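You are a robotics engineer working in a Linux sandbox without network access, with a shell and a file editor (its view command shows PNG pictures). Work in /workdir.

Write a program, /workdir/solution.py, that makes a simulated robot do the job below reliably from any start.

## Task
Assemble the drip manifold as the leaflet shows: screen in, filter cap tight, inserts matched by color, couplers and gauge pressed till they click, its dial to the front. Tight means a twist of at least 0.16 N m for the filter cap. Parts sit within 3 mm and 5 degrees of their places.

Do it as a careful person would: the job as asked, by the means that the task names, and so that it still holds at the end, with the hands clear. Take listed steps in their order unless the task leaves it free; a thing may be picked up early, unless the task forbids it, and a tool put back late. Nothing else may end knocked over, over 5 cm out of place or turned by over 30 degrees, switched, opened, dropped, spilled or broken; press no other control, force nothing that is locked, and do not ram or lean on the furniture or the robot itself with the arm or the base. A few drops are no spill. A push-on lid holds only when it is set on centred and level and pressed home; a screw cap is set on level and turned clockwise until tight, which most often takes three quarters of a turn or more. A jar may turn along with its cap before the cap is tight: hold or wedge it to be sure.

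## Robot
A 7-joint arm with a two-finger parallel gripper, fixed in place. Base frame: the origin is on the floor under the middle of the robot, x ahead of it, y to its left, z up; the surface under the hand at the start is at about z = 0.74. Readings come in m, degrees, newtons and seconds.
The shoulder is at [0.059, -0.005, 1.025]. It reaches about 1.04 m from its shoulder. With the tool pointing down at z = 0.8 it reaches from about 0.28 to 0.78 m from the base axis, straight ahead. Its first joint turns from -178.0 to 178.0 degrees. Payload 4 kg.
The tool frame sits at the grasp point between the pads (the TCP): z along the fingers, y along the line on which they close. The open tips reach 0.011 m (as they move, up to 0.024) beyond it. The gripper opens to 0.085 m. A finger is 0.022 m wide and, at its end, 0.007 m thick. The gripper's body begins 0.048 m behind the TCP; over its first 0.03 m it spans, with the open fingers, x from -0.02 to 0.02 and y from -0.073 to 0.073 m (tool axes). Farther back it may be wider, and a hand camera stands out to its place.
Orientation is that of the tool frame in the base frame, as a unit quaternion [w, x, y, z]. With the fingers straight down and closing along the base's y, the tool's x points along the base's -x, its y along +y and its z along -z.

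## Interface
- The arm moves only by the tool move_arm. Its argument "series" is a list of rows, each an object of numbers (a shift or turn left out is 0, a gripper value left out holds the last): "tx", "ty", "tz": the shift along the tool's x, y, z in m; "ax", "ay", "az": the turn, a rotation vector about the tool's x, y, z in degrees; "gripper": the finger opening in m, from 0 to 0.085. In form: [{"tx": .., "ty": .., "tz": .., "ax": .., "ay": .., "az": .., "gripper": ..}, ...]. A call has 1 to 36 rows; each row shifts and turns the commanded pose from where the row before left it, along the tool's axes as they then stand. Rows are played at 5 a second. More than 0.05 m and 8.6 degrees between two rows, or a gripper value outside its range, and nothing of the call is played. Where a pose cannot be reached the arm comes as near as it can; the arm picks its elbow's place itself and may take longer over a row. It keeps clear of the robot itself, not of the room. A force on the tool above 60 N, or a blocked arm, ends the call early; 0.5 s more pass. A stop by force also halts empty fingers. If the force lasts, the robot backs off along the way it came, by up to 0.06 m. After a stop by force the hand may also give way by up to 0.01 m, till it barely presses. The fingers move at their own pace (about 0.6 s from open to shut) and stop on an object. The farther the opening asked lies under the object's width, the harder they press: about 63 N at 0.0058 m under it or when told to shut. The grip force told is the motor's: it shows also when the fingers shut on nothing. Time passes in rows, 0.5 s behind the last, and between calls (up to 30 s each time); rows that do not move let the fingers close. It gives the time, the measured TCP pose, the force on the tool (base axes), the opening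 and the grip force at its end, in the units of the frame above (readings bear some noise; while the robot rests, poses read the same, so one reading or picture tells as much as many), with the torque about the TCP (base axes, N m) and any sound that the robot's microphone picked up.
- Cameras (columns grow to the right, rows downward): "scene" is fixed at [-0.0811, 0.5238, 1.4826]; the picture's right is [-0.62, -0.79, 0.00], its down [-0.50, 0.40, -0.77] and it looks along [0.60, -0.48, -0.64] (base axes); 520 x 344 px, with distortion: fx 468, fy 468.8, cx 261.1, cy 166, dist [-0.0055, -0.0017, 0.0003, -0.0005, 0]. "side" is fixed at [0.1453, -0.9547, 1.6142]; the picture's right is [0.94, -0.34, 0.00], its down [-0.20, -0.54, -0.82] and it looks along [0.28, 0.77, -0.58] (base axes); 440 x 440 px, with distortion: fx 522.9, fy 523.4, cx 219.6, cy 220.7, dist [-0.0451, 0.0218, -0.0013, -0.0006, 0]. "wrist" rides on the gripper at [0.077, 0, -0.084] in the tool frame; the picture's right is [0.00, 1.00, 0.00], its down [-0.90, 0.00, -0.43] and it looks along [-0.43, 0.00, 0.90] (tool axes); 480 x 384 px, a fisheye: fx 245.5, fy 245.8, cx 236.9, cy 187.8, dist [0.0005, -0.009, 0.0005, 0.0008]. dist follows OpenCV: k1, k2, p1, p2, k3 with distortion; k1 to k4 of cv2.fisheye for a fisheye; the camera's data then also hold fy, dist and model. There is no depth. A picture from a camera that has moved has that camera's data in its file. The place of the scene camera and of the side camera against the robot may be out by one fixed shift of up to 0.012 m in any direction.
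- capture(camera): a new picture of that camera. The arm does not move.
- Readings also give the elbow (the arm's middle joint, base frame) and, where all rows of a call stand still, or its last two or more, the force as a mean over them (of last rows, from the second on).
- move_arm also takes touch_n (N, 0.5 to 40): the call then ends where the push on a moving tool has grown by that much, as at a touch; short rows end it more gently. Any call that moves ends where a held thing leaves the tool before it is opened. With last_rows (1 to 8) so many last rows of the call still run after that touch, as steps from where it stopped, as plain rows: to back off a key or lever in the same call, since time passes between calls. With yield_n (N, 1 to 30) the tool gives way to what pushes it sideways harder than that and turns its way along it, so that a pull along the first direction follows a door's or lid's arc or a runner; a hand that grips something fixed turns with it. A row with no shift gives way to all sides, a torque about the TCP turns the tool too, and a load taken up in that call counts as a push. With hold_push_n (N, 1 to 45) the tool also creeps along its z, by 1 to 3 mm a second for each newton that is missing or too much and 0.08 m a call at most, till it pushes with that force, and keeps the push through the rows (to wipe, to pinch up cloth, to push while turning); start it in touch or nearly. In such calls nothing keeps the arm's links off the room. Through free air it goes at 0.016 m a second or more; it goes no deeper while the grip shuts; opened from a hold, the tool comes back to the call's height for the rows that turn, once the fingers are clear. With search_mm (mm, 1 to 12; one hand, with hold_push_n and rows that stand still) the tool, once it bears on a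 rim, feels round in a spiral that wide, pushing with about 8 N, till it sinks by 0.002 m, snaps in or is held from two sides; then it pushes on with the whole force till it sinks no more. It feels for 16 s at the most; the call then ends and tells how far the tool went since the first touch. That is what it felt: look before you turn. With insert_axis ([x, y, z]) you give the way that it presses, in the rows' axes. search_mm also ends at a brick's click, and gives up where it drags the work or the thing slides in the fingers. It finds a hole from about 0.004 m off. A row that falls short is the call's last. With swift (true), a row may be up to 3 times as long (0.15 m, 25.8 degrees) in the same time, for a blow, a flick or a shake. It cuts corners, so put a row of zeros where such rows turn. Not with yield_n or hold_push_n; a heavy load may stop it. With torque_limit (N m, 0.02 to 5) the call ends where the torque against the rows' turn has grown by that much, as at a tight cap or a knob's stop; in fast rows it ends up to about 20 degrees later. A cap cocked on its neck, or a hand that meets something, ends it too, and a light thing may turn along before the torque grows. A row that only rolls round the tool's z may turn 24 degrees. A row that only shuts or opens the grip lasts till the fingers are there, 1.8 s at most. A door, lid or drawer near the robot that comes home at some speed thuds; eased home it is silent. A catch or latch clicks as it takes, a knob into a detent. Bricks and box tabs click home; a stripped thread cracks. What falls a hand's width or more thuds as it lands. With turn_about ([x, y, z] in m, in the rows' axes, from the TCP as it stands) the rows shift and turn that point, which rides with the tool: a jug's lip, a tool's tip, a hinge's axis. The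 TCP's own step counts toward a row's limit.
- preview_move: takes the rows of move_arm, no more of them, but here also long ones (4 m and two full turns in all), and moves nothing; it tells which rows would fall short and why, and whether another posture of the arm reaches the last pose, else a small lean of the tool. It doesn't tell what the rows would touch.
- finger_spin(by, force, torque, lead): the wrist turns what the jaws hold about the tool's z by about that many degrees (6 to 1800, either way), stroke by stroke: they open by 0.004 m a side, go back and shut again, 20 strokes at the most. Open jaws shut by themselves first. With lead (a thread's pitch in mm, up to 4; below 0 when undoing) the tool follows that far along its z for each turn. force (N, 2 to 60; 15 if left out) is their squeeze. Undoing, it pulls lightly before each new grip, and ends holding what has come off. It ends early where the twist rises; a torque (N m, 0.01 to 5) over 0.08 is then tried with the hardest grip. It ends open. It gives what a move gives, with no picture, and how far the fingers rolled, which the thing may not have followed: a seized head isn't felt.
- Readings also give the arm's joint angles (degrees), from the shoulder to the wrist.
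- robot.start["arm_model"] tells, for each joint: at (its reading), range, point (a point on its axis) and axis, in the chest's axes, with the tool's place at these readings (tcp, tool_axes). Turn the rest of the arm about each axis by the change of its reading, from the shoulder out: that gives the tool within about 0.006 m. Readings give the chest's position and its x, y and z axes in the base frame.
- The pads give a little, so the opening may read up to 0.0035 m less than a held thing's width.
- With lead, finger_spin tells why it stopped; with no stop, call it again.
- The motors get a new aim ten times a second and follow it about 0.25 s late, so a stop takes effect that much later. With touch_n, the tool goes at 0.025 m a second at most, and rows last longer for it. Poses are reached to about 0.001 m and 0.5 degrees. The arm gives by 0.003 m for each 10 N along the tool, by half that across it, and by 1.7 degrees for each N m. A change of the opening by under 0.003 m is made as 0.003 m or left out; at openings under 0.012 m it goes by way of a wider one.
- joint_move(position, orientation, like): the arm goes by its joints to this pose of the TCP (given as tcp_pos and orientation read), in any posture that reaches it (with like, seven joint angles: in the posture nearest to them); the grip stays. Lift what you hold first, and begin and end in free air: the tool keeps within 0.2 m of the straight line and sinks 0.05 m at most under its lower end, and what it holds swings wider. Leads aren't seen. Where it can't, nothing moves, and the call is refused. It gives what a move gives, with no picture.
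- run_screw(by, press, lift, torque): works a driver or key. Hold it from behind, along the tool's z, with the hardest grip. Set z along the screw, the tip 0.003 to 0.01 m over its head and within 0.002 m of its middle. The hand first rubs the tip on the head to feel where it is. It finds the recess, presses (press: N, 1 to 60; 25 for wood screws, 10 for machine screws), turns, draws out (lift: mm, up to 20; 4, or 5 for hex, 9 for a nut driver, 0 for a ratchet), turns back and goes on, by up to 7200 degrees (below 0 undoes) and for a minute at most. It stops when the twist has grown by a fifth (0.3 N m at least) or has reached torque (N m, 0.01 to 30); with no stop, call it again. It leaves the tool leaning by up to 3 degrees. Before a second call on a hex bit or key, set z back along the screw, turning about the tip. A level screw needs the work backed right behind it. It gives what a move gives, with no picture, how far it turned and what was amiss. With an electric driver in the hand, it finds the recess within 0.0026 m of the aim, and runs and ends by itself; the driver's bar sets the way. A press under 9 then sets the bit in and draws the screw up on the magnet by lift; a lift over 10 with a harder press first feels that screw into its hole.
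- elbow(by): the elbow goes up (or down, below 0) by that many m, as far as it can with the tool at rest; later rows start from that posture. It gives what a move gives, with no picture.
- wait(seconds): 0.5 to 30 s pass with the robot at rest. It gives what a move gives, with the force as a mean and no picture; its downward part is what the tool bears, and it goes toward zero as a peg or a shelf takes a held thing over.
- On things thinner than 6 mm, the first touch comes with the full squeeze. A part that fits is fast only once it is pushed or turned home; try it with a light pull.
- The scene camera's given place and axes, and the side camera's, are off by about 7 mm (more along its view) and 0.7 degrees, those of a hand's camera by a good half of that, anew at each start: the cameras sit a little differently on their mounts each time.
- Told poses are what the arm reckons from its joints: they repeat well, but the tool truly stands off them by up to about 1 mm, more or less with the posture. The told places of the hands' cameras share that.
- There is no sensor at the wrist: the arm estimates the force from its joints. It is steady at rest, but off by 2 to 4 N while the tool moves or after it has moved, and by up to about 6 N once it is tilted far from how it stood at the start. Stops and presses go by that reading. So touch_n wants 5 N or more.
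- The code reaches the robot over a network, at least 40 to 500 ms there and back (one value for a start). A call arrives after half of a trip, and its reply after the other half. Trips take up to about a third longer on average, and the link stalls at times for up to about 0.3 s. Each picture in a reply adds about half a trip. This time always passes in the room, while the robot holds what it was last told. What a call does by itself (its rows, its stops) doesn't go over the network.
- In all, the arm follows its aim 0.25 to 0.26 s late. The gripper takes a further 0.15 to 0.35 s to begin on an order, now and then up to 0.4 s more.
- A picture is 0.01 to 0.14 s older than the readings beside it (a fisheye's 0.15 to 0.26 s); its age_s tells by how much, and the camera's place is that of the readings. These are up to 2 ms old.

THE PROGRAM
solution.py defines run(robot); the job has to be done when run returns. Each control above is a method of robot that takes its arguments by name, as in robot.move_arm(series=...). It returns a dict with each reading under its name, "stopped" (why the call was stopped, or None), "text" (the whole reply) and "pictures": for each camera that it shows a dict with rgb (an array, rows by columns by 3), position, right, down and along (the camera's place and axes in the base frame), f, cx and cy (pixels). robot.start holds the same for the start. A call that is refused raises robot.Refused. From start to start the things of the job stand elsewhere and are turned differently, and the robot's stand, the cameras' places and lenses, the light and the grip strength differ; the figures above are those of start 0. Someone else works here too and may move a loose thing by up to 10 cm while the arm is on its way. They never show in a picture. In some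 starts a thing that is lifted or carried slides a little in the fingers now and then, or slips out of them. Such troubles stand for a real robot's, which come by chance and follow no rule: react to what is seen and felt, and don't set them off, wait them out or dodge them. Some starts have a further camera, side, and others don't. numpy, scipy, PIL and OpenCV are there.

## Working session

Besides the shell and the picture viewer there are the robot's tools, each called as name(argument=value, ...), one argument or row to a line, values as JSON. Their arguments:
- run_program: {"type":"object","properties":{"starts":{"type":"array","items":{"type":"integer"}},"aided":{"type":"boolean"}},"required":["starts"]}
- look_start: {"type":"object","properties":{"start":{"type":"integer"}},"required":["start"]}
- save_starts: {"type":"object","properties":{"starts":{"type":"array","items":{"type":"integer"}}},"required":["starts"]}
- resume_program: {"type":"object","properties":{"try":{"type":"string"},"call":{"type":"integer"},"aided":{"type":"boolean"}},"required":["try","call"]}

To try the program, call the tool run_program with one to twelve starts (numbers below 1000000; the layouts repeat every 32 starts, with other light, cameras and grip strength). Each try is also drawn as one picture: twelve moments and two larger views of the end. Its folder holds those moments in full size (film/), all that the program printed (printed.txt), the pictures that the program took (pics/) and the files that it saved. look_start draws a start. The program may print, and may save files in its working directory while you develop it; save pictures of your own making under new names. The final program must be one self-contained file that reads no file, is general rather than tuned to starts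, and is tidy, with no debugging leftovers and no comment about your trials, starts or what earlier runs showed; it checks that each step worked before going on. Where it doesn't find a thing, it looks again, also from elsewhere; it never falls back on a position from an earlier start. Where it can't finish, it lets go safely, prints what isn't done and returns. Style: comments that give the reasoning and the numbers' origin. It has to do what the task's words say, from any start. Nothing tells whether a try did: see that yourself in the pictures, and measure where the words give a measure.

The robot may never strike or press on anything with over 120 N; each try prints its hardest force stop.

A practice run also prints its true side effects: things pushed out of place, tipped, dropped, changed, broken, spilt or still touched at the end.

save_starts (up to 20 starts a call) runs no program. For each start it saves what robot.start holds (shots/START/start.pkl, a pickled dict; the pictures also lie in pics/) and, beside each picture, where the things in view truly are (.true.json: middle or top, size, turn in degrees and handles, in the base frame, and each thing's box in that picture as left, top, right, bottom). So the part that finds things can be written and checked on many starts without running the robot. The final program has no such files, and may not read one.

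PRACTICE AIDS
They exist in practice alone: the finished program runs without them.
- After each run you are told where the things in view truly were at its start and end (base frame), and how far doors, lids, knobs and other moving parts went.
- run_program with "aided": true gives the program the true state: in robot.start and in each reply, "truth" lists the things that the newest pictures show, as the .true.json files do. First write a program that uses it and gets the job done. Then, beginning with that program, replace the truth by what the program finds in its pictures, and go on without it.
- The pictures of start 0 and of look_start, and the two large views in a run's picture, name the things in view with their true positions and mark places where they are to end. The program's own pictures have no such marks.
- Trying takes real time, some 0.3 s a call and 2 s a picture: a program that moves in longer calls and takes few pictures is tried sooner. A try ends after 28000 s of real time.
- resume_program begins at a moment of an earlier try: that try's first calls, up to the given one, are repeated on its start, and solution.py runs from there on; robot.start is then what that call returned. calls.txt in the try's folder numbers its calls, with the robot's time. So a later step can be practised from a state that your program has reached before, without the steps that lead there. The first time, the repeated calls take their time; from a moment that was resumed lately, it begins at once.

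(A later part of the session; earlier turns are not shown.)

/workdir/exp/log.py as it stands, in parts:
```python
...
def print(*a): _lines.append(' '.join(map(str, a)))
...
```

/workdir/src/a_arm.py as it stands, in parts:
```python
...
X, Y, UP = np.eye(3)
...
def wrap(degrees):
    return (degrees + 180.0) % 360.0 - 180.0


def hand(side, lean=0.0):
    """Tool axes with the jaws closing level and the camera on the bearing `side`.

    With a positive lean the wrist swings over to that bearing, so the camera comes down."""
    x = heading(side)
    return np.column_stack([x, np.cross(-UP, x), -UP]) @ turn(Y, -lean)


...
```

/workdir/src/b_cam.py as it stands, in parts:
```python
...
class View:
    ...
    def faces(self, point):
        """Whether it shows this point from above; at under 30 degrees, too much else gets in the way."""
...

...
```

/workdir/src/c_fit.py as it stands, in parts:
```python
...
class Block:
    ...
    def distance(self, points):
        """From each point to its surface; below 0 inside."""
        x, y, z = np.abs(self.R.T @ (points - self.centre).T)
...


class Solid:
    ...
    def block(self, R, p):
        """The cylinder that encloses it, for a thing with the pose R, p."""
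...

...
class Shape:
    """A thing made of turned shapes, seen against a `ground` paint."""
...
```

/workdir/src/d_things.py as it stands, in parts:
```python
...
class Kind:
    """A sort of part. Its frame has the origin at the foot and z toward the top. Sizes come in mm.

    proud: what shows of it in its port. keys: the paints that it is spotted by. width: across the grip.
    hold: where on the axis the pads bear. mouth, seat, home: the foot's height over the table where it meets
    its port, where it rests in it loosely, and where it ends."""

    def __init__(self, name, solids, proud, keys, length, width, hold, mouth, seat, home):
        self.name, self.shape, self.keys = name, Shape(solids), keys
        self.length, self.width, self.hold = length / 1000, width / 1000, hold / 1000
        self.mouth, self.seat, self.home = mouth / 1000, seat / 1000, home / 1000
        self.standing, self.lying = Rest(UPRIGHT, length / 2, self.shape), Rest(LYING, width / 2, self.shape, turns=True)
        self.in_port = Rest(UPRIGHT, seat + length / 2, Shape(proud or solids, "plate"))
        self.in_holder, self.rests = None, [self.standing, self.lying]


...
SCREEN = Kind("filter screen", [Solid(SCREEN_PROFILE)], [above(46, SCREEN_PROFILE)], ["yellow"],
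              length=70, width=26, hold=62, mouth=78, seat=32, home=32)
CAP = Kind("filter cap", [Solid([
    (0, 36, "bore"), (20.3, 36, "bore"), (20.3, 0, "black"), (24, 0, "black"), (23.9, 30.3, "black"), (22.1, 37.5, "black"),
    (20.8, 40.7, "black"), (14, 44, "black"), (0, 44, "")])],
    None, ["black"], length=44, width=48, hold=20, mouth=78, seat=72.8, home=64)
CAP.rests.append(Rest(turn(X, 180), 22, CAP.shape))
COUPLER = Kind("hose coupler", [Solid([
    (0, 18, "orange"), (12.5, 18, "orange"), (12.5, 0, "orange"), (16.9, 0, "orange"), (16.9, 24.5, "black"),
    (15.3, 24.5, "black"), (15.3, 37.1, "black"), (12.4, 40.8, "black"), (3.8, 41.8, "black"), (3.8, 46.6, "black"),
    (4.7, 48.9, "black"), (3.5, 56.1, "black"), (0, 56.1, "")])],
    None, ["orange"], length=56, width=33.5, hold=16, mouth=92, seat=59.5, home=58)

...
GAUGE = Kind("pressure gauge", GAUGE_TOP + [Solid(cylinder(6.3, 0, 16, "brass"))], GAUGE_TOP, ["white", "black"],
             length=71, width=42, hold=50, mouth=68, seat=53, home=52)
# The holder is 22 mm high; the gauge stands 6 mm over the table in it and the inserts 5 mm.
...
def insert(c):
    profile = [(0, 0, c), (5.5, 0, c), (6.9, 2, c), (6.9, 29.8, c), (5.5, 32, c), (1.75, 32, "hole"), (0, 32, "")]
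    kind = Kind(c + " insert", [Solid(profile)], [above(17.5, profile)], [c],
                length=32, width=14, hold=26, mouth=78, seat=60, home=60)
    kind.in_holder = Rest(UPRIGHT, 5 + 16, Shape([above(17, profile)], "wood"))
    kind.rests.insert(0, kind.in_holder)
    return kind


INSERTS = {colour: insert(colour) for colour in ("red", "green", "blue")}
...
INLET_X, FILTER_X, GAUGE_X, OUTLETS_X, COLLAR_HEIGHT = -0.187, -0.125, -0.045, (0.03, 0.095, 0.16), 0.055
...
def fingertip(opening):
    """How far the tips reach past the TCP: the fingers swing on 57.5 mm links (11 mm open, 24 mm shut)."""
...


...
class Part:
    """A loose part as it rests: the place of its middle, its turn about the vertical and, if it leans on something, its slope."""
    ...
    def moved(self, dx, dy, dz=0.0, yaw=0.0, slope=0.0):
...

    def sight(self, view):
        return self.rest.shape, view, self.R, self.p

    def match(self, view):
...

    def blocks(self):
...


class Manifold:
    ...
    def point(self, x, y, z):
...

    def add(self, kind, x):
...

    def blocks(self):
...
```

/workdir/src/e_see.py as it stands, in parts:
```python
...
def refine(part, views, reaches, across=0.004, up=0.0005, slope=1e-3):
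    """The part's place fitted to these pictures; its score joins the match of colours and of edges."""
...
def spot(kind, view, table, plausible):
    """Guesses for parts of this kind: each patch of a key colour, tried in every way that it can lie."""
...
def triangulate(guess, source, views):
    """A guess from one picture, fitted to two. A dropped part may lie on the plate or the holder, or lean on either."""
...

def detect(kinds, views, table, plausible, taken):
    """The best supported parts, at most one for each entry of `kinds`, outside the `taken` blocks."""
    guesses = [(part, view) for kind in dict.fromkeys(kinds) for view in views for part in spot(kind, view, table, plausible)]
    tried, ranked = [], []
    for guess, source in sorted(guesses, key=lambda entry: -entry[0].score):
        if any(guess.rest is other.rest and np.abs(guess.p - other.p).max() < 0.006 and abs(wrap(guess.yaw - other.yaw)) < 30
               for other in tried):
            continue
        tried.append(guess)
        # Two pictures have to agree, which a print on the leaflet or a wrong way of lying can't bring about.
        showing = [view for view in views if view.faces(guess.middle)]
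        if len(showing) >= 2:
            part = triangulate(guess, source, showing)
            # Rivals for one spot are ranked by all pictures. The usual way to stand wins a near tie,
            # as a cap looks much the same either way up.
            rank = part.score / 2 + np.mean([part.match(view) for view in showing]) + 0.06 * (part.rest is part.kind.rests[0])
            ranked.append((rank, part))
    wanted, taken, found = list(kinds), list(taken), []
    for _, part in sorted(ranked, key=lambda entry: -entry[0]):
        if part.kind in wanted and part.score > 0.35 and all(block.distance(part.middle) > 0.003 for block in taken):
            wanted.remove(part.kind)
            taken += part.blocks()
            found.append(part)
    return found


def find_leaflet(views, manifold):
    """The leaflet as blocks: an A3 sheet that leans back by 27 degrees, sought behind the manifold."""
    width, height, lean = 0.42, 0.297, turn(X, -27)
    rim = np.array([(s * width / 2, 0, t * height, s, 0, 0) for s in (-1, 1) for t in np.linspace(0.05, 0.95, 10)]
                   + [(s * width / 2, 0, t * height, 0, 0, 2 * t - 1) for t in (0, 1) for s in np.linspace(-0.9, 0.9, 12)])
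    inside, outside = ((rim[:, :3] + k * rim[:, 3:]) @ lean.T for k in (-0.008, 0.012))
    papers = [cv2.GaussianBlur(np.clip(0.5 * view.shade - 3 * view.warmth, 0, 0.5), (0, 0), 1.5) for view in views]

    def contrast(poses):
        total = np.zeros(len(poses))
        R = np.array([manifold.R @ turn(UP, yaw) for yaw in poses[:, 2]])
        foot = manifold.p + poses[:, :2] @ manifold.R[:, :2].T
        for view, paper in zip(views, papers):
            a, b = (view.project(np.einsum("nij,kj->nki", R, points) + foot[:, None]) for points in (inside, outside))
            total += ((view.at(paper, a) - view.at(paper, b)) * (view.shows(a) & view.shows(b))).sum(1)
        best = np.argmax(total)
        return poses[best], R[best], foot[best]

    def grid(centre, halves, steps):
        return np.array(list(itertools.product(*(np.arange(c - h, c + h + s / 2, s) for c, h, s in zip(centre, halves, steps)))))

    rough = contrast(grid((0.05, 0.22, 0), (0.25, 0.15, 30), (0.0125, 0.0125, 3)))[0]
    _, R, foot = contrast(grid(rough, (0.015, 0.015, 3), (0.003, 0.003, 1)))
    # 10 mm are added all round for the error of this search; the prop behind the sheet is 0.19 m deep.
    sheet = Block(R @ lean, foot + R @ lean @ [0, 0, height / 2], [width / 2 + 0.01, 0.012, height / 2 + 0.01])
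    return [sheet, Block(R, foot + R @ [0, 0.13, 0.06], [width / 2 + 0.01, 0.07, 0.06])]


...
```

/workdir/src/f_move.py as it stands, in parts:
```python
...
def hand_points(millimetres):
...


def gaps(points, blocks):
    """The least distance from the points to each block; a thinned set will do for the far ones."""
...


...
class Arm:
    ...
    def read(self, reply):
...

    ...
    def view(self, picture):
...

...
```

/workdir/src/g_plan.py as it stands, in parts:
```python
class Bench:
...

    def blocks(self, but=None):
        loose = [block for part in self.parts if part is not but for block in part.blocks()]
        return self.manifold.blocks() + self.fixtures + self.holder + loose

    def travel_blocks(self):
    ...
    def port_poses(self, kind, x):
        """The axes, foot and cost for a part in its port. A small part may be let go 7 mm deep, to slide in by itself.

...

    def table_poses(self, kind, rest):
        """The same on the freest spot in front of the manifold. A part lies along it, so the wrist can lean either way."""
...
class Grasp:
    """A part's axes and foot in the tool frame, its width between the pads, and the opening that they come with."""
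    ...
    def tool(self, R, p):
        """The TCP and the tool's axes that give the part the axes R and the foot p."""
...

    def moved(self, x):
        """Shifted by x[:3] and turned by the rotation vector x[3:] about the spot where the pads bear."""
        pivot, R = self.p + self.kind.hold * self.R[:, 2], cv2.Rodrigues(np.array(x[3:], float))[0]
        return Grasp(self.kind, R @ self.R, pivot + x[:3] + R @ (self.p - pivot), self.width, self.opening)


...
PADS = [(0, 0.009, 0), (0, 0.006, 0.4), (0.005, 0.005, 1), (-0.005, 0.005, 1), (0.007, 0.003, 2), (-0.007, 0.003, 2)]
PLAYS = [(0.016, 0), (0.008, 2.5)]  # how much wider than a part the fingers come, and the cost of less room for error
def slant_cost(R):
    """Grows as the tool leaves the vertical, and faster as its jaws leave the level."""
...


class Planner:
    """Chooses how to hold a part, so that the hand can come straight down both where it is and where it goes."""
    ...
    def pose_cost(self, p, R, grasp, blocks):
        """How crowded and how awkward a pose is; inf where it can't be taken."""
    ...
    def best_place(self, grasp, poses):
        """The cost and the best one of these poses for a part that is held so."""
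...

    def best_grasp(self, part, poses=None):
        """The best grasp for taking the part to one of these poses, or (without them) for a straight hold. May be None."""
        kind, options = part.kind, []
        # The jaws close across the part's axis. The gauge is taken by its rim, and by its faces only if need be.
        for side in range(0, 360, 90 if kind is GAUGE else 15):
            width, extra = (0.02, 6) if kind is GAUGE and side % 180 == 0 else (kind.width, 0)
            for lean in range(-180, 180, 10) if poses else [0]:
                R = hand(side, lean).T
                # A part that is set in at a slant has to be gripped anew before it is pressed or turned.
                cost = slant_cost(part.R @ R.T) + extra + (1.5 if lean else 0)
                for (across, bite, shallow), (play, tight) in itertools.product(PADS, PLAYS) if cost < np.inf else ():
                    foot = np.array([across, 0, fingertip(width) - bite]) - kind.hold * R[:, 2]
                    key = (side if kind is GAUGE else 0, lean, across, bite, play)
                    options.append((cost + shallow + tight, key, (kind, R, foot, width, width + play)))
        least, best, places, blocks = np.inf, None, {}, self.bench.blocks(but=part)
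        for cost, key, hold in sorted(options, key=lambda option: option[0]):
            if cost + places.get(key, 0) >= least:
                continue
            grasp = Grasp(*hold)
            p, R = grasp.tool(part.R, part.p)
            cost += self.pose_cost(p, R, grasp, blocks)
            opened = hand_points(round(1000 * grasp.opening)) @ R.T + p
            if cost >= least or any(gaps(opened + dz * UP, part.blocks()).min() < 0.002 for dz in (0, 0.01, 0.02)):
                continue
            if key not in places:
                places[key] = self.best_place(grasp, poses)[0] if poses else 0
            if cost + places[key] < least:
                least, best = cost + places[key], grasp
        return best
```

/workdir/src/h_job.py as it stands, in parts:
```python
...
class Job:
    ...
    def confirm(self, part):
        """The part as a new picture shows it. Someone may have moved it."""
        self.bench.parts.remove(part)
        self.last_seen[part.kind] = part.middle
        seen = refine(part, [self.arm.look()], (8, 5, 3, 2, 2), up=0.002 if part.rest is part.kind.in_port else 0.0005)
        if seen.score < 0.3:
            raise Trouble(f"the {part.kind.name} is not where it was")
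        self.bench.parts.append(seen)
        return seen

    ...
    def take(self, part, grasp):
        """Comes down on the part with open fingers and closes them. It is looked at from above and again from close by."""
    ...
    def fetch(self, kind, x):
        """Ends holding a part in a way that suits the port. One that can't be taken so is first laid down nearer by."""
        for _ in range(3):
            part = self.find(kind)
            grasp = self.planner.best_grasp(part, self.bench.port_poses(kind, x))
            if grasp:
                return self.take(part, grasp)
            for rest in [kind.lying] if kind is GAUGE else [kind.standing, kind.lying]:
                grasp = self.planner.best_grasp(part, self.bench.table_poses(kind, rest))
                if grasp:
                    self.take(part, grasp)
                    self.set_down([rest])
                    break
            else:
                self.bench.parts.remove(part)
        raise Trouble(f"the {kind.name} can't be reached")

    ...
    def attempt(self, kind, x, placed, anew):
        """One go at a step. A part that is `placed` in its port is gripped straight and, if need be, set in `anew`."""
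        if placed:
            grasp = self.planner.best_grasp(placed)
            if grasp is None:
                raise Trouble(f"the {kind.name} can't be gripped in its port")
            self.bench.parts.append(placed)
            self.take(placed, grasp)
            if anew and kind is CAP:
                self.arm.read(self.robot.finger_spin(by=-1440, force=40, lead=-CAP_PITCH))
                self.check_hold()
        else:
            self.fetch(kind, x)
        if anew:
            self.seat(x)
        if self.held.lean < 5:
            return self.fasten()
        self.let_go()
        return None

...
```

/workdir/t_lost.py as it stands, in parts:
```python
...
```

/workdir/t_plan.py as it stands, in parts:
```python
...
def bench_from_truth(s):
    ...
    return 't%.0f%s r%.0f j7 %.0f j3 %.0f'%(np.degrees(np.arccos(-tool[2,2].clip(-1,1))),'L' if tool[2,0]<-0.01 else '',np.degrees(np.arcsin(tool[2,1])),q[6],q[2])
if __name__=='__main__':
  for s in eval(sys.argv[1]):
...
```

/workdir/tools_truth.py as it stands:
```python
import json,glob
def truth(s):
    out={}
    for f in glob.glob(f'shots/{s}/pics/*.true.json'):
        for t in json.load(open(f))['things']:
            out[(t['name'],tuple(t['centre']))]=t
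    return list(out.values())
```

View /workdir/view/a.png

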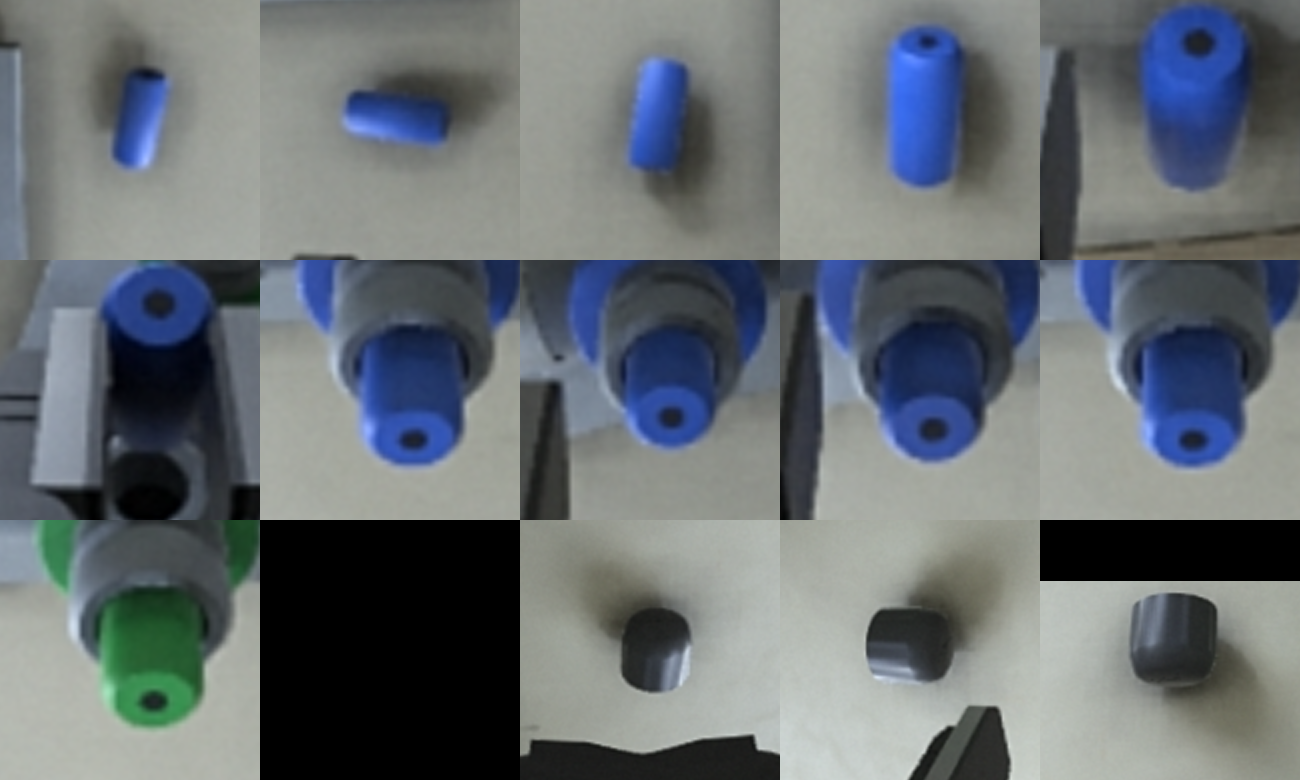

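```bash
cd /workdir && python3 - <<'E'
import re
s=open('src/e_see.py').read()
old=s[s.index("def detect("):s.index("def find_leaflet(")]
new='''def reconsider(part, views, table):
    """The best of all turns and ways to lie on this spot. Highlights on black plastic can mislead the first guess."""
    pair = sorted(views, key=part.match)[-2:]
    rivals = [Part(part.kind, rest, [*part.middle[:2], table + rest.height], yaw)
              for rest in part.kind.rests for yaw in range(0, 360, 30 if rest.turns else 360)]
    best = max((refine(rival, pair, (5, 3, 2, 2)) for rival in rivals if rival.match(pair[1]) > 0.4),
               key=lambda rival: rival.score, default=part)
    return best if best.score > part.score + 0.1 else part


def detect(kinds, views, table, plausible, taken):
    """The best supported parts, at most one for each entry of `kinds`, outside the `taken` blocks."""
    guesses = [(part, view) for kind in dict.fromkeys(kinds) for view in views for part in spot(kind, view, table, plausible)]
    tried, ranked = [], []
    for guess, source in sorted(guesses, key=lambda entry: -entry[0].score):
        if any(guess.rest is other.rest and np.abs(guess.p - other.p).max() < 0.006 and abs(wrap(guess.yaw - other.yaw)) < 30
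               for other in tried):
            continue
        tried.append(guess)
        # Two pictures have to agree, which a print on the leaflet or a wrong way of lying can't bring about.
        showing = [view for view in views if view.faces(guess.middle)]
        if len(showing) >= 2:
            part = triangulate(guess, source, showing)
            # Rivals for one spot are ranked by all pictures. The usual way to stand wins a near tie,
            # as a cap looks much the same either way up.
            rank = part.score / 2 + np.mean([part.match(view) for view in showing]) + 0.06 * (part.rest is part.kind.rests[0])
            ranked.append((rank, part, showing))
    wanted, taken, found = list(kinds), list(taken), []
    for _, part, showing in sorted(ranked, key=lambda entry: -entry[0]):
        if part.kind in wanted and part.score > 0.25 and all(block.distance(part.middle) > 0.003 for block in taken):
            part = part if part.score > 0.6 else reconsider(part, showing, table)
            if part.score > 0.35:
                wanted.remove(part.kind)
                taken += part.blocks()
                found.append(part)
    return found


'''
open('src/e_see.py','w').write(s.replace(old,new))
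s=open('src/d_things.py').read()
s=s.replace('''    profile = [(0, 0, c), (5.5, 0, c), (6.9, 2, c),''','''    profile = [(0, 0, "hole"), (1.75, 0, c), (5.5, 0, c), (6.9, 2, c),''')
open('src/d_things.py','w').write(s)
E
python3 t_lost.py 015 "[9]" CAP 12; timeout 560 python3 t_survey.py 2>&1 | grep -v "man \|leaflet" | cut -c1-330
```

```text
9 [105, 108, 111] [(1, array([0.5472, 0.4537, 0.7643]), 179, np.float64(0.63))] truth [([0.548, 0.455, 0.763], 90, 179.0)] 3 1s
9 [115, 121, 126] [(1, array([0.5471, 0.4548, 0.7642]), 178, np.float64(0.63))] truth [([0.548, 0.455, 0.763], 90, 179.0)] 3 1s
9 [131, 135, 138] [(1, array([0.5476, 0.4541, 0.7643]), 178, np.float64(0.83))] truth [([0.548, 0.455, 0.763], 90, 179.0)] 3 1s
9 [141, 145, 149] [(1, array([0.5477, 0.4548, 0.7648]), 179, np.float64(0.8))] truth [([0.548, 0.455, 0.763], 90, 179.0)] 3 1s
   9 coupler/1 0.88 [-2  0  1] 180; cap/0 0.81 [-1 -1  0]; coupler/0 0.83 [-1  0  0]; coupler/0 0.76 [-1  0  1]; gauge/0 0.65 [-1  0  1] -1; red/0 0.62 [-1 -1  1]; green/0 0.61 [-1  1  1]; screen/0 0.55 [-1 -1  1]; blue/0 0.54 [-2 -1  1]
   time 1.3 0.9 33.2
   9 cap/0 0.67 [1 2 0]; coupler/1 0.75 [1 1 1] -180; coupler/0 0.75 [1 0 0]; gauge/0 0.69 [1 1 0] 0; coupler/1 0.78 [1 1 0] -180; green/0 0.63 [1 1 0]; red/0 0.53 [1 0 0]; blue/0 0.56 [1 1 0]; screen/0 0.50 [0 1 0]
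   time 1.3 0.9 30.7
   9 coupler/0 0.87 [1 0 0]; coupler/1 0.87 [1 0 0] -179; cap/0 0.81 [0 0 0]; coupler/0 0.79 [ 0 -1  0]; red/0 0.69 [1 0 0]; gauge/0 0.79 [1 0 0] 0; green/0 0.63 [1 0 0]; screen/0 0.55 [0 0 0]; blue/0 0.58 [0 0 0]
   time 1.4 0.9 31.8
   9 coupler/1 0.91 [-2  1  1] 180; cap/0 0.71 [-2 -1  0]; coupler/0 0.83 [-2  1  0]; coupler/0 0.74 [-2  0  1]; gauge/0 0.69 [-2  1  1] -2; red/0 0.58 [-1  1  0]; green/0 0.62 [-2  0  0]; screen/0 0.51 [0 0 0]; blue/0 0.55 [-1  2  0]
   time 1.7 1.0 38.1
   9 coupler/0 0.85 [ 0  2 -1]; coupler/0 0.90 [1 2 0]; cap/0 0.68 [-1  1  0]; coupler/0 0.88 [1 1 0]; gauge/0 0.82 [0 2 0] 0; screen/0 0.70 [-1  1 -1]; red/0 0.64 [0 2 0]; green/0 0.62 [0 2 0]; blue/0 0.60 [0 1 0]
   time 1.5 1.0 35.0
   9 cap/0 0.83 [0 0 0]; coupler/0 0.82 [ 0 -1  1]; coupler/0 0.85 [0 0 0]; coupler/0 0.87 [ 0 -2  0]; screen/0 0.74 [0 0 1]; gauge/0 0.63 [0 0 1] -1; green/0 0.69 [0 0 0]; red/0 0.63 [-1 -1  0]; blue/0 0.61 [ 0 -1  1]
   time 1.5 0.9 32.8
   9 coupler/1 0.91 [0 0 0] 180; coupler/0 0.87 [ 0 -1 -1]; cap/0 0.68 [ 0  1 -1]; coupler/0 0.75 [ 0 -1 -1]; screen/0 0.76 [ 1  0 -2]; gauge/0 0.75 [ 0  0 -1] -1; red/0 0.62 [ 1 -1 -1]; green/0 0.59 [ 0  0 -1]; blue/0 0.63 [ 0  0 -1]
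   time 1.4 0.9 31.5
   9 coupler/1 0.86 [1 0 0] -179; cap/0 0.78 [0 1 0]; coupler/0 0.69 [1 1 0]; coupler/0 0.75 [1 0 0]; red/0 0.55 [0 0 0]; green/0 0.58 [0 0 0]; blue/0 0.51 [1 0 0]; gauge/0 0.65 [0 0 0] 0; screen/0 0.46 [1 1 0]
   time 1.3 0.8 28.0
   9 coupler/0 0.86 [ 1 -1  0]; cap/0 0.81 [1 0 0]; coupler/0 0.88 [ 0 -1  0]; gauge/0 0.77 [ 0 -1  0] 0; coupler/0 0.85 [ 0 -1  0]; screen/0 0.69 [0 0 0]; red/0 0.70 [ 0 -1  0]; green/0 0.66 [0 0 0]; blue/0 0.63 [ 0 -1  0]
   time 1.4 0.9 29.5
   9 coupler/1 0.91 [ 1  1 -1] 180; coupler/0 0.91 [ 2  1 -1]; cap/0 0.77 [-1  3 -1]; coupler/0 0.84 [ 1  2 -1]; gauge/0 0.71 [1 2 0] -0; screen/0 0.69 [0 1 0]; red/0 0.70 [ 1  2 -1]; green/0 0.66 [ 2  2 -1]; blue/0 0.61 [ 1  2 -1]
   time 1.3 0.8 36.1
```

```bash
cd /workdir && python3 - <<'E'
s=open('src/d_things.py').read()
s=s.replace('''    hold: where on the axis the pads bear. mouth, seat, home: the foot's height over the table where it meets
    its port, where it rests in it loosely, and where it ends."""

    def __init__(self, name, solids, proud, keys, length, width, hold, mouth, seat, home):
        self.name, self.shape, self.keys = name, Shape(solids), keys
        self.length, self.width, self.hold = length / 1000, width / 1000, hold / 1000
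''','''    holds: where on the axis the pads may bear, the best first. mouth, seat, home: the foot's height over the table
    where it meets its port, where it rests in it loosely, and where it ends. reversible: both ends are alike."""

    def __init__(self, name, solids, proud, keys, length, width, holds, mouth, seat, home, reversible=False):
        self.name, self.shape, self.keys, self.reversible = name, Shape(solids), keys, reversible
        self.length, self.width, self.holds = length / 1000, width / 1000, np.array(holds) / 1000
''')
s=s.replace("hold=62, mouth=78, seat=32, home=32)","holds=[62], mouth=78, seat=32, home=32, reversible=True)")
s=s.replace("hold=20,","holds=[20],").replace("hold=16,","holds=[16],").replace("hold=50,","holds=[50],")
s=s.replace("hold=26, mouth=78, seat=60, home=60)","holds=[26, 16], mouth=78, seat=60, home=60, reversible=True)")
s=s.replace('''    def sight(self, view):
''','''    def readings(self):
        """Itself and, if it lies and either end may serve as its foot, the same part the other way round."""
        return [self] + [self.moved(0, 0, 0, 180, -2 * self.slope)] * (self.kind.reversible and self.rest.lies)

    def sight(self, view):
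''')
open('src/d_things.py','w').write(s)

s=open('src/g_plan.py').read()
s=s.replace('''    def blocks(self, but=None):
        loose = [block for part in self.parts if part is not but for block in part.blocks()]
        return self.manifold.blocks() + self.fixtures + self.holder + loose
''','''    def others(self, part):
        return [other for other in self.parts if not np.allclose(other.middle, part.middle)]

    def forget(self, part):
        self.parts = self.others(part)

    def blocks(self, but=None):
        loose = [block for part in (self.others(but) if but else self.parts) for block in part.blocks()]
        return self.manifold.blocks() + self.fixtures + self.holder + loose
''')
s=s.replace('''        pivot, R = self.p + self.kind.hold * self.R[:, 2], cv2.Rodrigues(np.array(x[3:], float))[0]
''','''        axis, R = self.R[:, 2], cv2.Rodrigues(np.array(x[3:], float))[0]
        pivot = self.p + axis * (axis @ ((fingertip(self.width) - 0.009) * UP - self.p))
''')
old=s[s.index("    def best_grasp("):]
new='''    def options(self, part, leans):
        """Ways to hold a part: their cost before any obstacle counts, a key that alike ones share, and the grasp's data."""
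        kind = part.kind
        # The jaws close across the part's axis. The gauge is taken by its rim, and by its faces only if need be.
        for side, lean in itertools.product(range(0, 360, 90 if kind is GAUGE else 15), leans):
            width, extra = (0.02, 6) if kind is GAUGE and side % 180 == 0 else (kind.width, 0)
            R = hand(side, lean).T
            # A part that is set in at a slant has to be gripped anew before it is pressed or turned.
            cost = slant_cost(part.R @ R.T) + extra + (1.5 if lean else 0)
            for (rank, hold), (across, bite, shallow), (play, tight) in itertools.product(
                    enumerate(kind.holds), PADS, PLAYS) if cost < np.inf else ():
                foot = np.array([across, 0, fingertip(width) - bite]) - hold * R[:, 2]
                key = (side if kind is GAUGE else 0, lean, hold, across, bite, play)
                yield cost + 3 * rank + shallow + tight, key, (kind, R, foot, width, width + play)

    def best_grasp(self, part, poses=None):
        """The best reading of the part and grasp to take it to one of these poses, or None. Without poses: a straight hold."""
        options = [(*option, reading) for reading in part.readings()
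                   for option in self.options(reading, range(-180, 180, 10) if poses else [0])]
        least, best, places, blocks = np.inf, None, {}, self.bench.blocks(but=part)
        for cost, key, hold, reading in sorted(options, key=lambda option: option[0]):
            if cost + places.get(key, 0) >= least:
                continue
            grasp = Grasp(*hold)
            p, R = grasp.tool(reading.R, reading.p)
            cost += self.pose_cost(p, R, grasp, blocks)
            opened = hand_points(round(1000 * grasp.opening)) @ R.T + p
            if cost >= least or any(gaps(opened + dz * UP, part.blocks()).min() < 0.002 for dz in (0, 0.01, 0.02)):
                continue
            if key not in places:
                places[key] = self.best_place(grasp, poses)[0] if poses else 0
            if cost + places[key] < least:
                least, best = cost + places[key], (reading, grasp)
        return best
'''
s=s.replace(old,new)
open('src/g_plan.py','w').write(s)
s=open('src/h_job.py').read()
s=s.replace("self.bench.parts.remove(part)","self.bench.forget(part)")
s=s.replace('''            grasp = self.planner.best_grasp(part, self.bench.port_poses(kind, x))
            if grasp:
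                return self.take(part, grasp)
''','''            if plan := self.planner.best_grasp(part, self.bench.port_poses(kind, x)):
                return self.take(*plan)
''')
s=s.replace('''                grasp = self.planner.best_grasp(part, self.bench.table_poses(kind, rest))
                if grasp:
                    self.take(part, grasp)
''','''                if plan := self.planner.best_grasp(part, self.bench.table_poses(kind, rest)):
                    self.take(*plan)
''')
s=s.replace('''            grasp = self.planner.best_grasp(placed)
            if grasp is None:
''','''            plan = self.planner.best_grasp(placed)
            if plan is None:
''').replace("self.take(placed, grasp)","self.take(*plan)")
open('src/h_job.py','w').write(s)
E
cat > t_stress.py <<'E'
from dev import *
from t_plan import bench_from_truth, desc
import random
def case(seed,kinds=None):
    rng=random.Random(seed); s=rng.choice([1,2,3,4,5,6,7,8,9,10,11,12,13,14,15,16,17,18,19])
    b,k=bench_from_truth(s); pl=Planner(k,b)
    steps=[(SCREEN,-.125),(CAP,-.125)]+[(INSERTS[c],x) for c,x in zip(b.manifold.colours,OUTLETS_X)]+[(COUPLER,x) for x in OUTLETS_X]+[(GAUGE,-.045)]
    n=rng.choice([0,1,2,3,4,5,6,7,8,8])
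    for kind,x in steps[:n+1]:
        c=[p for p in b.parts if p.kind is kind]
        if not c: return None
        part=min(c,key=lambda p:np.linalg.norm(p.p[:2])); b.forget(part)
        if (kind,x)!=steps[n]: b.manifold.add(kind,x)
    for _ in range(200):
        f=rng.choice([0,0,0.1,0.3,0.6,0.9]); c=part.middle*(1-f)+f*b.manifold.point(x,0,0)+np.array([rng.gauss(0,0.06),rng.gauss(0,0.06),0])
        rest=rng.choice([r for r in kind.rests if r is not kind.in_holder]+[kind.lying]*2)
        new=Part(kind,rest,[*c[:2],b.table+rest.height],rng.uniform(0,360))
        pts=kind.shape.skin@new.R.T+new.p
        if gaps(pts,b.blocks()).min()>0 and min(bl.distance(pts).min() for bl in b.blocks())>0: break
    b.parts.append(new)
    return s,b,k,pl,kind,x,new
if __name__=='__main__':
  for seed in eval(sys.argv[1]):
    c=case(seed)
    if not c: continue
    s,b,k,pl,kind,x,part=c; t0=time.time()
    plan=pl.best_grasp(part,b.port_poses(kind,x)); tag='direct'
    for rest in [kind.lying] if kind is GAUGE else [kind.standing,kind.lying]:
        if plan is None: plan=pl.best_grasp(part,b.table_poses(kind,rest)); tag='stage%d'%kind.rests.index(rest)
    pts=kind.shape.skin@part.R.T+part.p
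    print(seed,s,kind.name,'rest',kind.rests.index(part.rest),tag if plan else 'NONE','r %.2f'%np.linalg.norm(part.middle[:2]),'loc',((part.middle-b.manifold.p)@b.manifold.R)[:2].round(3),'yaw %.0f'%wrap(part.yaw-b.manifold.yaw),'gap %.0f'%(1000*gaps(pts,b.blocks(but=part)).min()),'%.0fs'%(time.time()-t0),flush=True)
E
(timeout 500 python3 t_stress.py "range(0,400,2)" > /tmp/s0.txt 2>&1 &  timeout 500 python3 t_stress.py "range(1,400,2)" > /tmp/s1.txt 2>&1; wait); cat /tmp/s0.txt /tmp/s1.txt | awk '{for(i=1;i<=NF;i++) if($i=="rest") print $(i-1),$(i+1),$(i+2)}' | sort | uniq -c; grep -h "NONE\|Error" /tmp/s?.txt
```

```text
      1 cap 2 stage1
      1 coupler 0 direct
      1 coupler 1 direct
      1 gauge 4 NONE
      1 gauge 4 direct
TypeError: can't multiply sequence by non-int of type 'numpy.bool'
3 8 pressure gauge rest 4 NONE r 0.75 loc [-0.021  0.133] yaw -45 gap 26 1s
TypeError: can't multiply sequence by non-int of type 'numpy.bool'
```

```bash
cd /workdir && python3 - <<'E'
s=open('src/d_things.py').read()
s=s.replace('''        return [self] + [self.moved(0, 0, 0, 180, -2 * self.slope)] * (self.kind.reversible and self.rest.lies)
''','''        return [self, self.moved(0, 0, 0, 180, -2 * self.slope)] if self.kind.reversible and self.rest.lies else [self]
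''')
open('src/d_things.py','w').write(s)
E
export OMP_NUM_THREADS=1 OPENBLAS_NUM_THREADS=1
(timeout 540 python3 t_stress.py "range(0,400,2)" > /tmp/s0.txt 2>&1 &  timeout 540 python3 t_stress.py "range(1,400,2)" > /tmp/s1.txt 2>&1; wait); cat /tmp/s0.txt /tmp/s1.txt | awk '{for(i=1;i<=NF;i++) if($i=="rest") print $(i-1),$(i+1),$(i+2)}' | sort | uniq -c | awk '{printf "%s %s/%s %s; ",$1,$2,$3,$4}'; echo; grep -h "NONE\|Error" /tmp/s?.txt
```

```text
6 cap/0 direct; 11 cap/1 direct; 8 cap/1 stage1; 12 cap/2 stage1; 31 coupler/0 direct; 4 coupler/1 NONE; 57 coupler/1 direct; 25 coupler/1 stage1; 8 gauge/1 NONE; 11 gauge/1 direct; 19 gauge/1 stage1; 6 gauge/2 NONE; 7 gauge/2 direct; 8 gauge/3 NONE; 13 gauge/3 direct; 9 gauge/4 NONE; 6 gauge/4 direct; 36 insert/1 direct; 15 insert/2 NONE; 43 insert/2 direct; 25 insert/2 stage2; 4 screen/0 direct; 22 screen/1 direct; 9 screen/1 stage0; 5 screen/1 stage1; 
14 4 pressure gauge rest 4 NONE r 0.70 loc [0.217 0.06 ] yaw -161 gap 1 0s
72 3 pressure gauge rest 1 NONE r 0.69 loc [0.32  0.094] yaw 136 gap 1 0s
88 13 green insert rest 2 NONE r 0.45 loc [ 0.242 -0.097] yaw 61 gap 3 2s
92 14 pressure gauge rest 3 NONE r 0.50 loc [ 0.121 -0.096] yaw 18 gap 11 2s
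102 5 pressure gauge rest 1 NONE r 0.66 loc [0.212 0.071] yaw 28 gap 1 0s
104 1 green insert rest 2 NONE r 0.56 loc [ 0.325 -0.062] yaw -147 gap 3 2s
110 13 pressure gauge rest 2 NONE r 0.70 loc [0.213 0.159] yaw -170 gap 21 1s
114 8 pressure gauge rest 4 NONE r 0.70 loc [0.149 0.11 ] yaw -46 gap 32 1s
124 9 pressure gauge rest 4 NONE r 0.63 loc [0.124 0.09 ] yaw -169 gap 6 1s
138 7 hose coupler rest 1 NONE r 0.67 loc [0.312 0.073] yaw 179 gap 3 1s
146 5 red insert rest 2 NONE r 0.89 loc [0.394 0.262] yaw -37 gap 24 2s
160 4 pressure gauge rest 2 NONE r 0.54 loc [ 0.075 -0.102] yaw -3 gap 16 1s
164 4 blue insert rest 2 NONE r 0.75 loc [0.233 0.102] yaw 146 gap 11 2s
166 6 pressure gauge rest 2 NONE r 0.67 loc [0.066 0.08 ] yaw 112 gap 4 0s
168 4 pressure gauge rest 1 NONE r 0.72 loc [0.082 0.075] yaw 92 gap 4 0s
178 4 pressure gauge rest 4 NONE r 0.73 loc [0.18  0.089] yaw 35 gap 8 1s
212 13 pressure gauge rest 1 NONE r 0.66 loc [0.219 0.119] yaw -170 gap 9 0s
224 3 green insert rest 2 NONE r 0.65 loc [0.201 0.056] yaw 65 gap 1 2s
262 11 pressure gauge rest 2 NONE r 0.70 loc [0.339 0.092] yaw 16 gap 23 1s
268 18 pressure gauge rest 1 NONE r 0.71 loc [0.292 0.156] yaw 69 gap 4 0s
296 3 blue insert rest 2 NONE r 0.63 loc [0.312 0.031] yaw -4 gap 12 2s
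302 18 pressure gauge rest 1 NONE r 0.72 loc [-0.035  0.16 ] yaw 63 gap 0 0s
320 15 pressure gauge rest 3 NONE r 0.78 loc [0.362 0.113] yaw -46 gap 39 1s
322 14 red insert rest 2 NONE r 0.56 loc [ 0.235 -0.036] yaw -158 gap 13 2s
336 1 pressure gauge rest 3 NONE r 0.69 loc [0.141 0.096] yaw 154 gap 12 1s
350 12 red insert rest 2 NONE r 0.60 loc [0.087 0.063] yaw -103 gap 3 2s
382 2 blue insert rest 2 NONE r 0.67 loc [0.313 0.029] yaw -156 gap 2 2s
3 8 pressure gauge rest 4 NONE r 0.75 loc [-0.021  0.133] yaw -45 gap 26 1s
19 2 pressure gauge rest 3 NONE r 0.80 loc [0.329 0.153] yaw 98 gap 1 0s
51 8 pressure gauge rest 2 NONE r 0.72 loc [-0.019  0.1  ] yaw 30 gap 16 0s
71 11 pressure gauge rest 3 NONE r 0.74 loc [0.064 0.138] yaw 65 gap 71 1s
91 3 pressure gauge rest 4 NONE r 0.79 loc [0.277 0.2  ] yaw 72 gap 31 0s
107 8 pressure gauge rest 2 NONE r 0.68 loc [0.195 0.095] yaw 116 gap 2 1s
119 10 red insert rest 2 NONE r 0.57 loc [ 0.232 -0.028] yaw -179 gap 6 2s
125 8 green insert rest 2 NONE r 0.51 loc [ 0.243 -0.082] yaw 37 gap 1 2s
127 2 pressure gauge rest 4 NONE r 0.73 loc [0.111 0.078] yaw 129 gap 0 1s
129 19 pressure gauge rest 3 NONE r 0.73 loc [0.006 0.081] yaw -66 gap 12 1s
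139 1 pressure gauge rest 3 NONE r 0.74 loc [0.074 0.148] yaw 3 gap 15 1s
219 11 pressure gauge rest 4 NONE r 0.74 loc [0.226 0.154] yaw -38 gap 5 0s
225 8 red insert rest 2 NONE r 0.50 loc [ 0.246 -0.095] yaw -83 gap 3 2s
229 17 red insert rest 2 NONE r 0.72 loc [0.299 0.18 ] yaw 27 gap 4 2s
235 12 pressure gauge rest 1 NONE r 0.70 loc [0.242 0.154] yaw -102 gap 3 0s
263 14 hose coupler rest 1 NONE r 0.59 loc [ 0.228 -0.005] yaw 138 gap 1 2s
275 4 pressure gauge rest 1 NONE r 0.72 loc [0.155 0.085] yaw -119 gap 7 0s
281 1 blue insert rest 2 NONE r 0.61 loc [0.223 0.014] yaw 4 gap 6 2s
303 2 green insert rest 2 NONE r 0.77 loc [-0.069  0.062] yaw -66 gap 0 1s
337 7 hose coupler rest 1 NONE r 0.66 loc [0.22  0.066] yaw -179 gap 0 2s
359 3 pressure gauge rest 3 NONE r 0.56 loc [ 0.228 -0.027] yaw 0 gap 1 1s
367 2 pressure gauge rest 4 NONE r 0.76 loc [0.407 0.105] yaw -110 gap 87 0s
385 3 hose coupler rest 1 NONE r 0.64 loc [0.309 0.042] yaw 164 gap 1 1s
```

```bash
cd /workdir && ls runs/010_start0 && grep -n -v "^ *port" runs/010_start0/printed.txt | cut -c1-190 | head -70
```

```text
calls.txt
film
film.png
log.pkl
pics
printed.txt
solution.py
1:    [37] survey (array([0.5399, 0.0893, 0.7401]), np.float64(-90.07), array([-3.1, -0.9,  5.6]), 9)
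2:    [41] confirm filter screen score 0.59 moved [ 0.1  0.4 -0. ] vs truth [-0.1 -0.7  0. ] tilt 0 yaw -75.0
3:    [45] confirm filter screen score 0.64 moved [ 0.2 -0.1  0.1] vs truth [ 0.1 -0.8  0.1] tilt 0 yaw -75.0
4:    [46] take t0 r-0 lean 0 open 0.0260 off [0.2 0.  0.2] q [ 43  37   0 101   0  42   2]
5:    [50] look_in_hand shift [0.4 0.3 0.6] rot [-0.2  0.4  0. ] agree 0.70 t0 r0 vs truth [ 0.5 -0.7 -0.7] tilt 0 yaw -90.0
7:    [52] lower short -0.7 xy [-0.  -0.3] F [0.8, -1.8, -0.8]
8:    [54] push 12 N snap False moved [ 0.6  0.5 -0.1] F [-2.8, -3.1, 12.0] -> [0.3, -1.3, 3.1]
10:    [60] inspect score 0.63 over home 0.1 yaw 0.0 vs truth [ 0.1 -0.6  0.2] tilt 0 yaw -90.0
11:filter screen fitted
12:    [65] confirm filter cap score 0.72 moved [-0.7 -0.5 -0.1] vs truth [ 0.1 -0.7 -0.2] tilt 0 yaw -109.0
13:    [69] confirm filter cap score 0.80 moved [ 0.4 -0.   0.6] vs truth [ 0.5 -0.8  0.5] tilt 0 yaw -109.0
14:    [70] take t0 r-0 lean 0 open 0.0484 off [ 0.4  0.  -0.5] q [37 61 -1 55  1 63  7]
15:    [76] look_in_hand shift [ 0.8  0.2 -0.1] rot [ 0.2  1.3 -0. ] agree 0.81 t0 r-0 vs truth [ 0.7 -1.   1. ] tilt 0 yaw -124.0
17:    [78] lower short 0.4 xy [0.2 0.1] F [0.7, -0.7, -1.3]
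18:   [80] finger_spin ['stopped: the twist at the wrist rose to the torque asked for']
19:    [80] screw_tight (True, array([0.5405, 0.2144, 0.8408]), [0.24, 0.05, -0.02], 'the twist at the wrist rose to the torque asked for')
21:    [86] inspect score 0.78 over home 0.5 yaw -0.0 vs truth [ 0.1 -0.8  0.5] tilt 0 yaw -119.0
22:filter cap fitted
23:    [90] confirm red insert score 0.64 moved [0.3 0.3 0. ] vs truth [ 0.3 -1.6  0.1] tilt 0 yaw -93.0
24:    [94] confirm red insert score 0.74 moved [-0.9  0.1  0. ] vs truth [-0.6 -1.4  0.1] tilt 0 yaw -93.0
25:    [95] take t0 r0 lean 0 open 0.0136 off [-0.8  0.  -0.4] q [-18  51   1  75  -1  53   4]
26:    [99] look_in_hand shift [0.  0.1 0.5] rot [ 0.1 -0.3  0. ] agree 0.92 t0 r0 vs truth [ 0.1 -0.8 -0.4] tilt 0 yaw -78.0
28:    [101] lower short -3.5 xy [0.2 0.4] F [-0.4, -2.0, -1.0]
29:    [103] push 12 N snap False moved [ 0.1  0.  -8. ] F [-3.5, -1.4, 12.5] -> [-0.6, -1.0, 3.1]
31:    [109] inspect score 0.75 over home -0.4 yaw 0.0 vs truth [-0.1 -0.5 -0.3] tilt 0 yaw -77.0
32:red insert fitted
33:    [115] confirm green insert score 0.58 moved [-0.3  0.   0. ] vs truth [-0.  -1.2  0.1] tilt 0 yaw -93.0
34:    [119] confirm green insert score 0.77 moved [-0.  0. -0.] vs truth [-0.  -1.2  0. ] tilt 0 yaw -93.0
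35:    [120] take t0 r0 lean 0 open 0.0136 off [ 0.   0.  -0.8] q [-21  43   0  94   0  43   6]
36:    [124] look_in_hand shift [-0.1  0.1  0. ] rot [-0.  -0.4 -0. ] agree 0.85 t0 r-0 vs truth [ 0.4 -0.8  0.3] tilt 0 yaw -78.0
38:    [126] lower short -3.5 xy [-0.2  0.3] F [1.4, 0.1, -1.7]
39:    [128] push 12 N snap False moved [ 0.7 -0.2 -7.6] F [-2.6, -1.1, 11.8] -> [0.7, 0.0, 2.2]
41:    [134] inspect score 0.59 over home -0.2 yaw 0.0 vs truth [-0.2 -0.9 -0.1] tilt 0 yaw -78.0
42:green insert fitted
43:    [138] confirm blue insert score 0.59 moved [-0.5  0.5  0. ] vs truth [-0.6 -0.7  0. ] tilt 0 yaw -93.0
44:    [142] confirm blue insert score 0.78 moved [ 0.2 -0.3  0. ] vs truth [-0.4 -0.9  0.1] tilt 0 yaw -93.0
45:    [143] take t0 r-0 lean 0 open 0.0136 off [ 0.3  0.  -0.5] q [-20  48   0  83   0  49   5]
46:    [147] look_in_hand shift [0.1 0.1 0.2] rot [-0.  -0.4 -0. ] agree 0.92 t0 r-0 vs truth [ 0.4 -0.7 -0.3] tilt 0 yaw -93.0
48:    [149] lower short -2.7 xy [-0.1  0.3] F [-0.2, -2.0, -1.3]
49:    [151] push 12 N snap False moved [ 0.6  0.  -8.5] F [-3.5, -0.7, 12.5] -> [-0.9, -0.9, 3.6]
51:    [157] inspect score 0.66 over home -0.1 yaw 0.0 vs truth [-0.3 -0.7 -0.1] tilt 0 yaw -93.0
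52:blue insert fitted
53:    [161] confirm hose coupler score 0.63 moved [-0.2  0.2  0.1] vs truth [ 0.1 -0.8  0.1] tilt 0 yaw -59.0
54:    [165] confirm hose coupler score 0.59 moved [ 0.3 -0.3  0.1] vs truth [ 0.4 -1.1  0.2] tilt 0 yaw -59.0
55:    [166] take t0 r-0 lean 0 open 0.0332 off [0.2 0.  0.2] q [-26  35   0 120  -1  25  -2]
56:   [168] joint_move ['heard: thud', 'stopped: the held thing left the tool; the commanded pose is now the measured one']
57:  the hose coupler is not in the fingers
58:    [173] confirm hose coupler score 0.57 moved [-0.3  0.5  0.1] vs truth [-0.1 -0.9  0. ] tilt 0 yaw -82.0
59:    [177] confirm hose coupler score 0.65 moved [ 0.3 -0.1  0.2] vs truth [ 0.2 -1.   0.3] tilt 0 yaw -82.0
60:    [178] take t0 r0 lean 0 open 0.0340 off [-0.2  0.   0.2] q [-30  56   0  69   0  55   1]
61:    [182] look_in_hand shift [-1.3  0.2  2.1] rot [ 0.2  3.3 -0. ] agree 0.90 t0 r0 vs truth [-2.  -1.  -1.7] tilt 0 yaw -52.0
63:    [184] lower short -1.6 xy [-0.6  0.2] F [-1.5, -0.5, 0.7]
64:   [185] move_arm ['heard: snap']
65:    [186] push 22 N snap True moved [-0.5  0.3 -1.9] F [-9.0, 0.3, 22.4] -> [-3.6, 1.1, 4.1]
67:    [192] inspect score 0.46 over home -0.4 yaw -0.0 vs truth [-0.1 -0.7 -0.3] tilt 0 yaw -52.0
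68:hose coupler fitted
69:    [196] confirm hose coupler score 0.47 moved [-0.8 -0.   0. ] vs truth [-0.6 -1.5 -0. ] tilt 0 yaw -58.0
70:    [200] confirm hose coupler score 0.43 moved [-0.1  0.2 -0.1] vs truth [-0.7 -1.2 -0.1] tilt 0 yaw -58.0
71:    [202] take t10 r-0 lean 10 open 0.0332 off [-0.4  0.   0.1] q [-20  69   1  40  -2  62   6]
72:    [206] look_in_hand shift [-0.5  0.2  1.3] rot [-0.1  2.2 -0. ] agree 0.85 t10 r0 vs truth [-0.5 -1.1 -2. ] tilt 0 yaw 5.0
74:    [208] lower short -1.5 xy [0.4 0. ] F [-0.2, 0.0, -0.7]
76:    [214] inspect score 0.67 over home 0.9 yaw 0.0 vs truth [ 0.  -0.9 -0. ] tilt 0 yaw 6.0
77:    [218] confirm hose coupler score 0.58 moved [ 0.4 -0.4  0.8] vs truth [ 0.4 -1.3  0.8] tilt 0 yaw 6.0
78:    [222] confirm hose coupler score 0.56 moved [-0.4  0.2 -0.7] vs truth [ 0.  -1.1  0.1] tilt 0 yaw 6.0
79:    [223] take t0 r0 lean 0 open 0.0332 off [0.1 0.  0.1] q [  0  37   1  96  -1  47 -58]
80:   [224] move_arm ['heard: snap']
81:    [225] push 22 N snap True moved [-0.5  0.  -1.2] F [-5.3, -1.6, 22.1] -> [0.2, -1.8, 3.1]
83:    [231] inspect score 0.65 over home -0.2 yaw 0.0 vs truth [-0.1 -0.8 -0.1] tilt 0 yaw 6.0
84:hose coupler fitted
85:    [255] confirm hose coupler score 0.59 moved [-0.2  0.  -0.3] vs truth [-0.3 -1.3  0.3] tilt 90 yaw -84.0
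```

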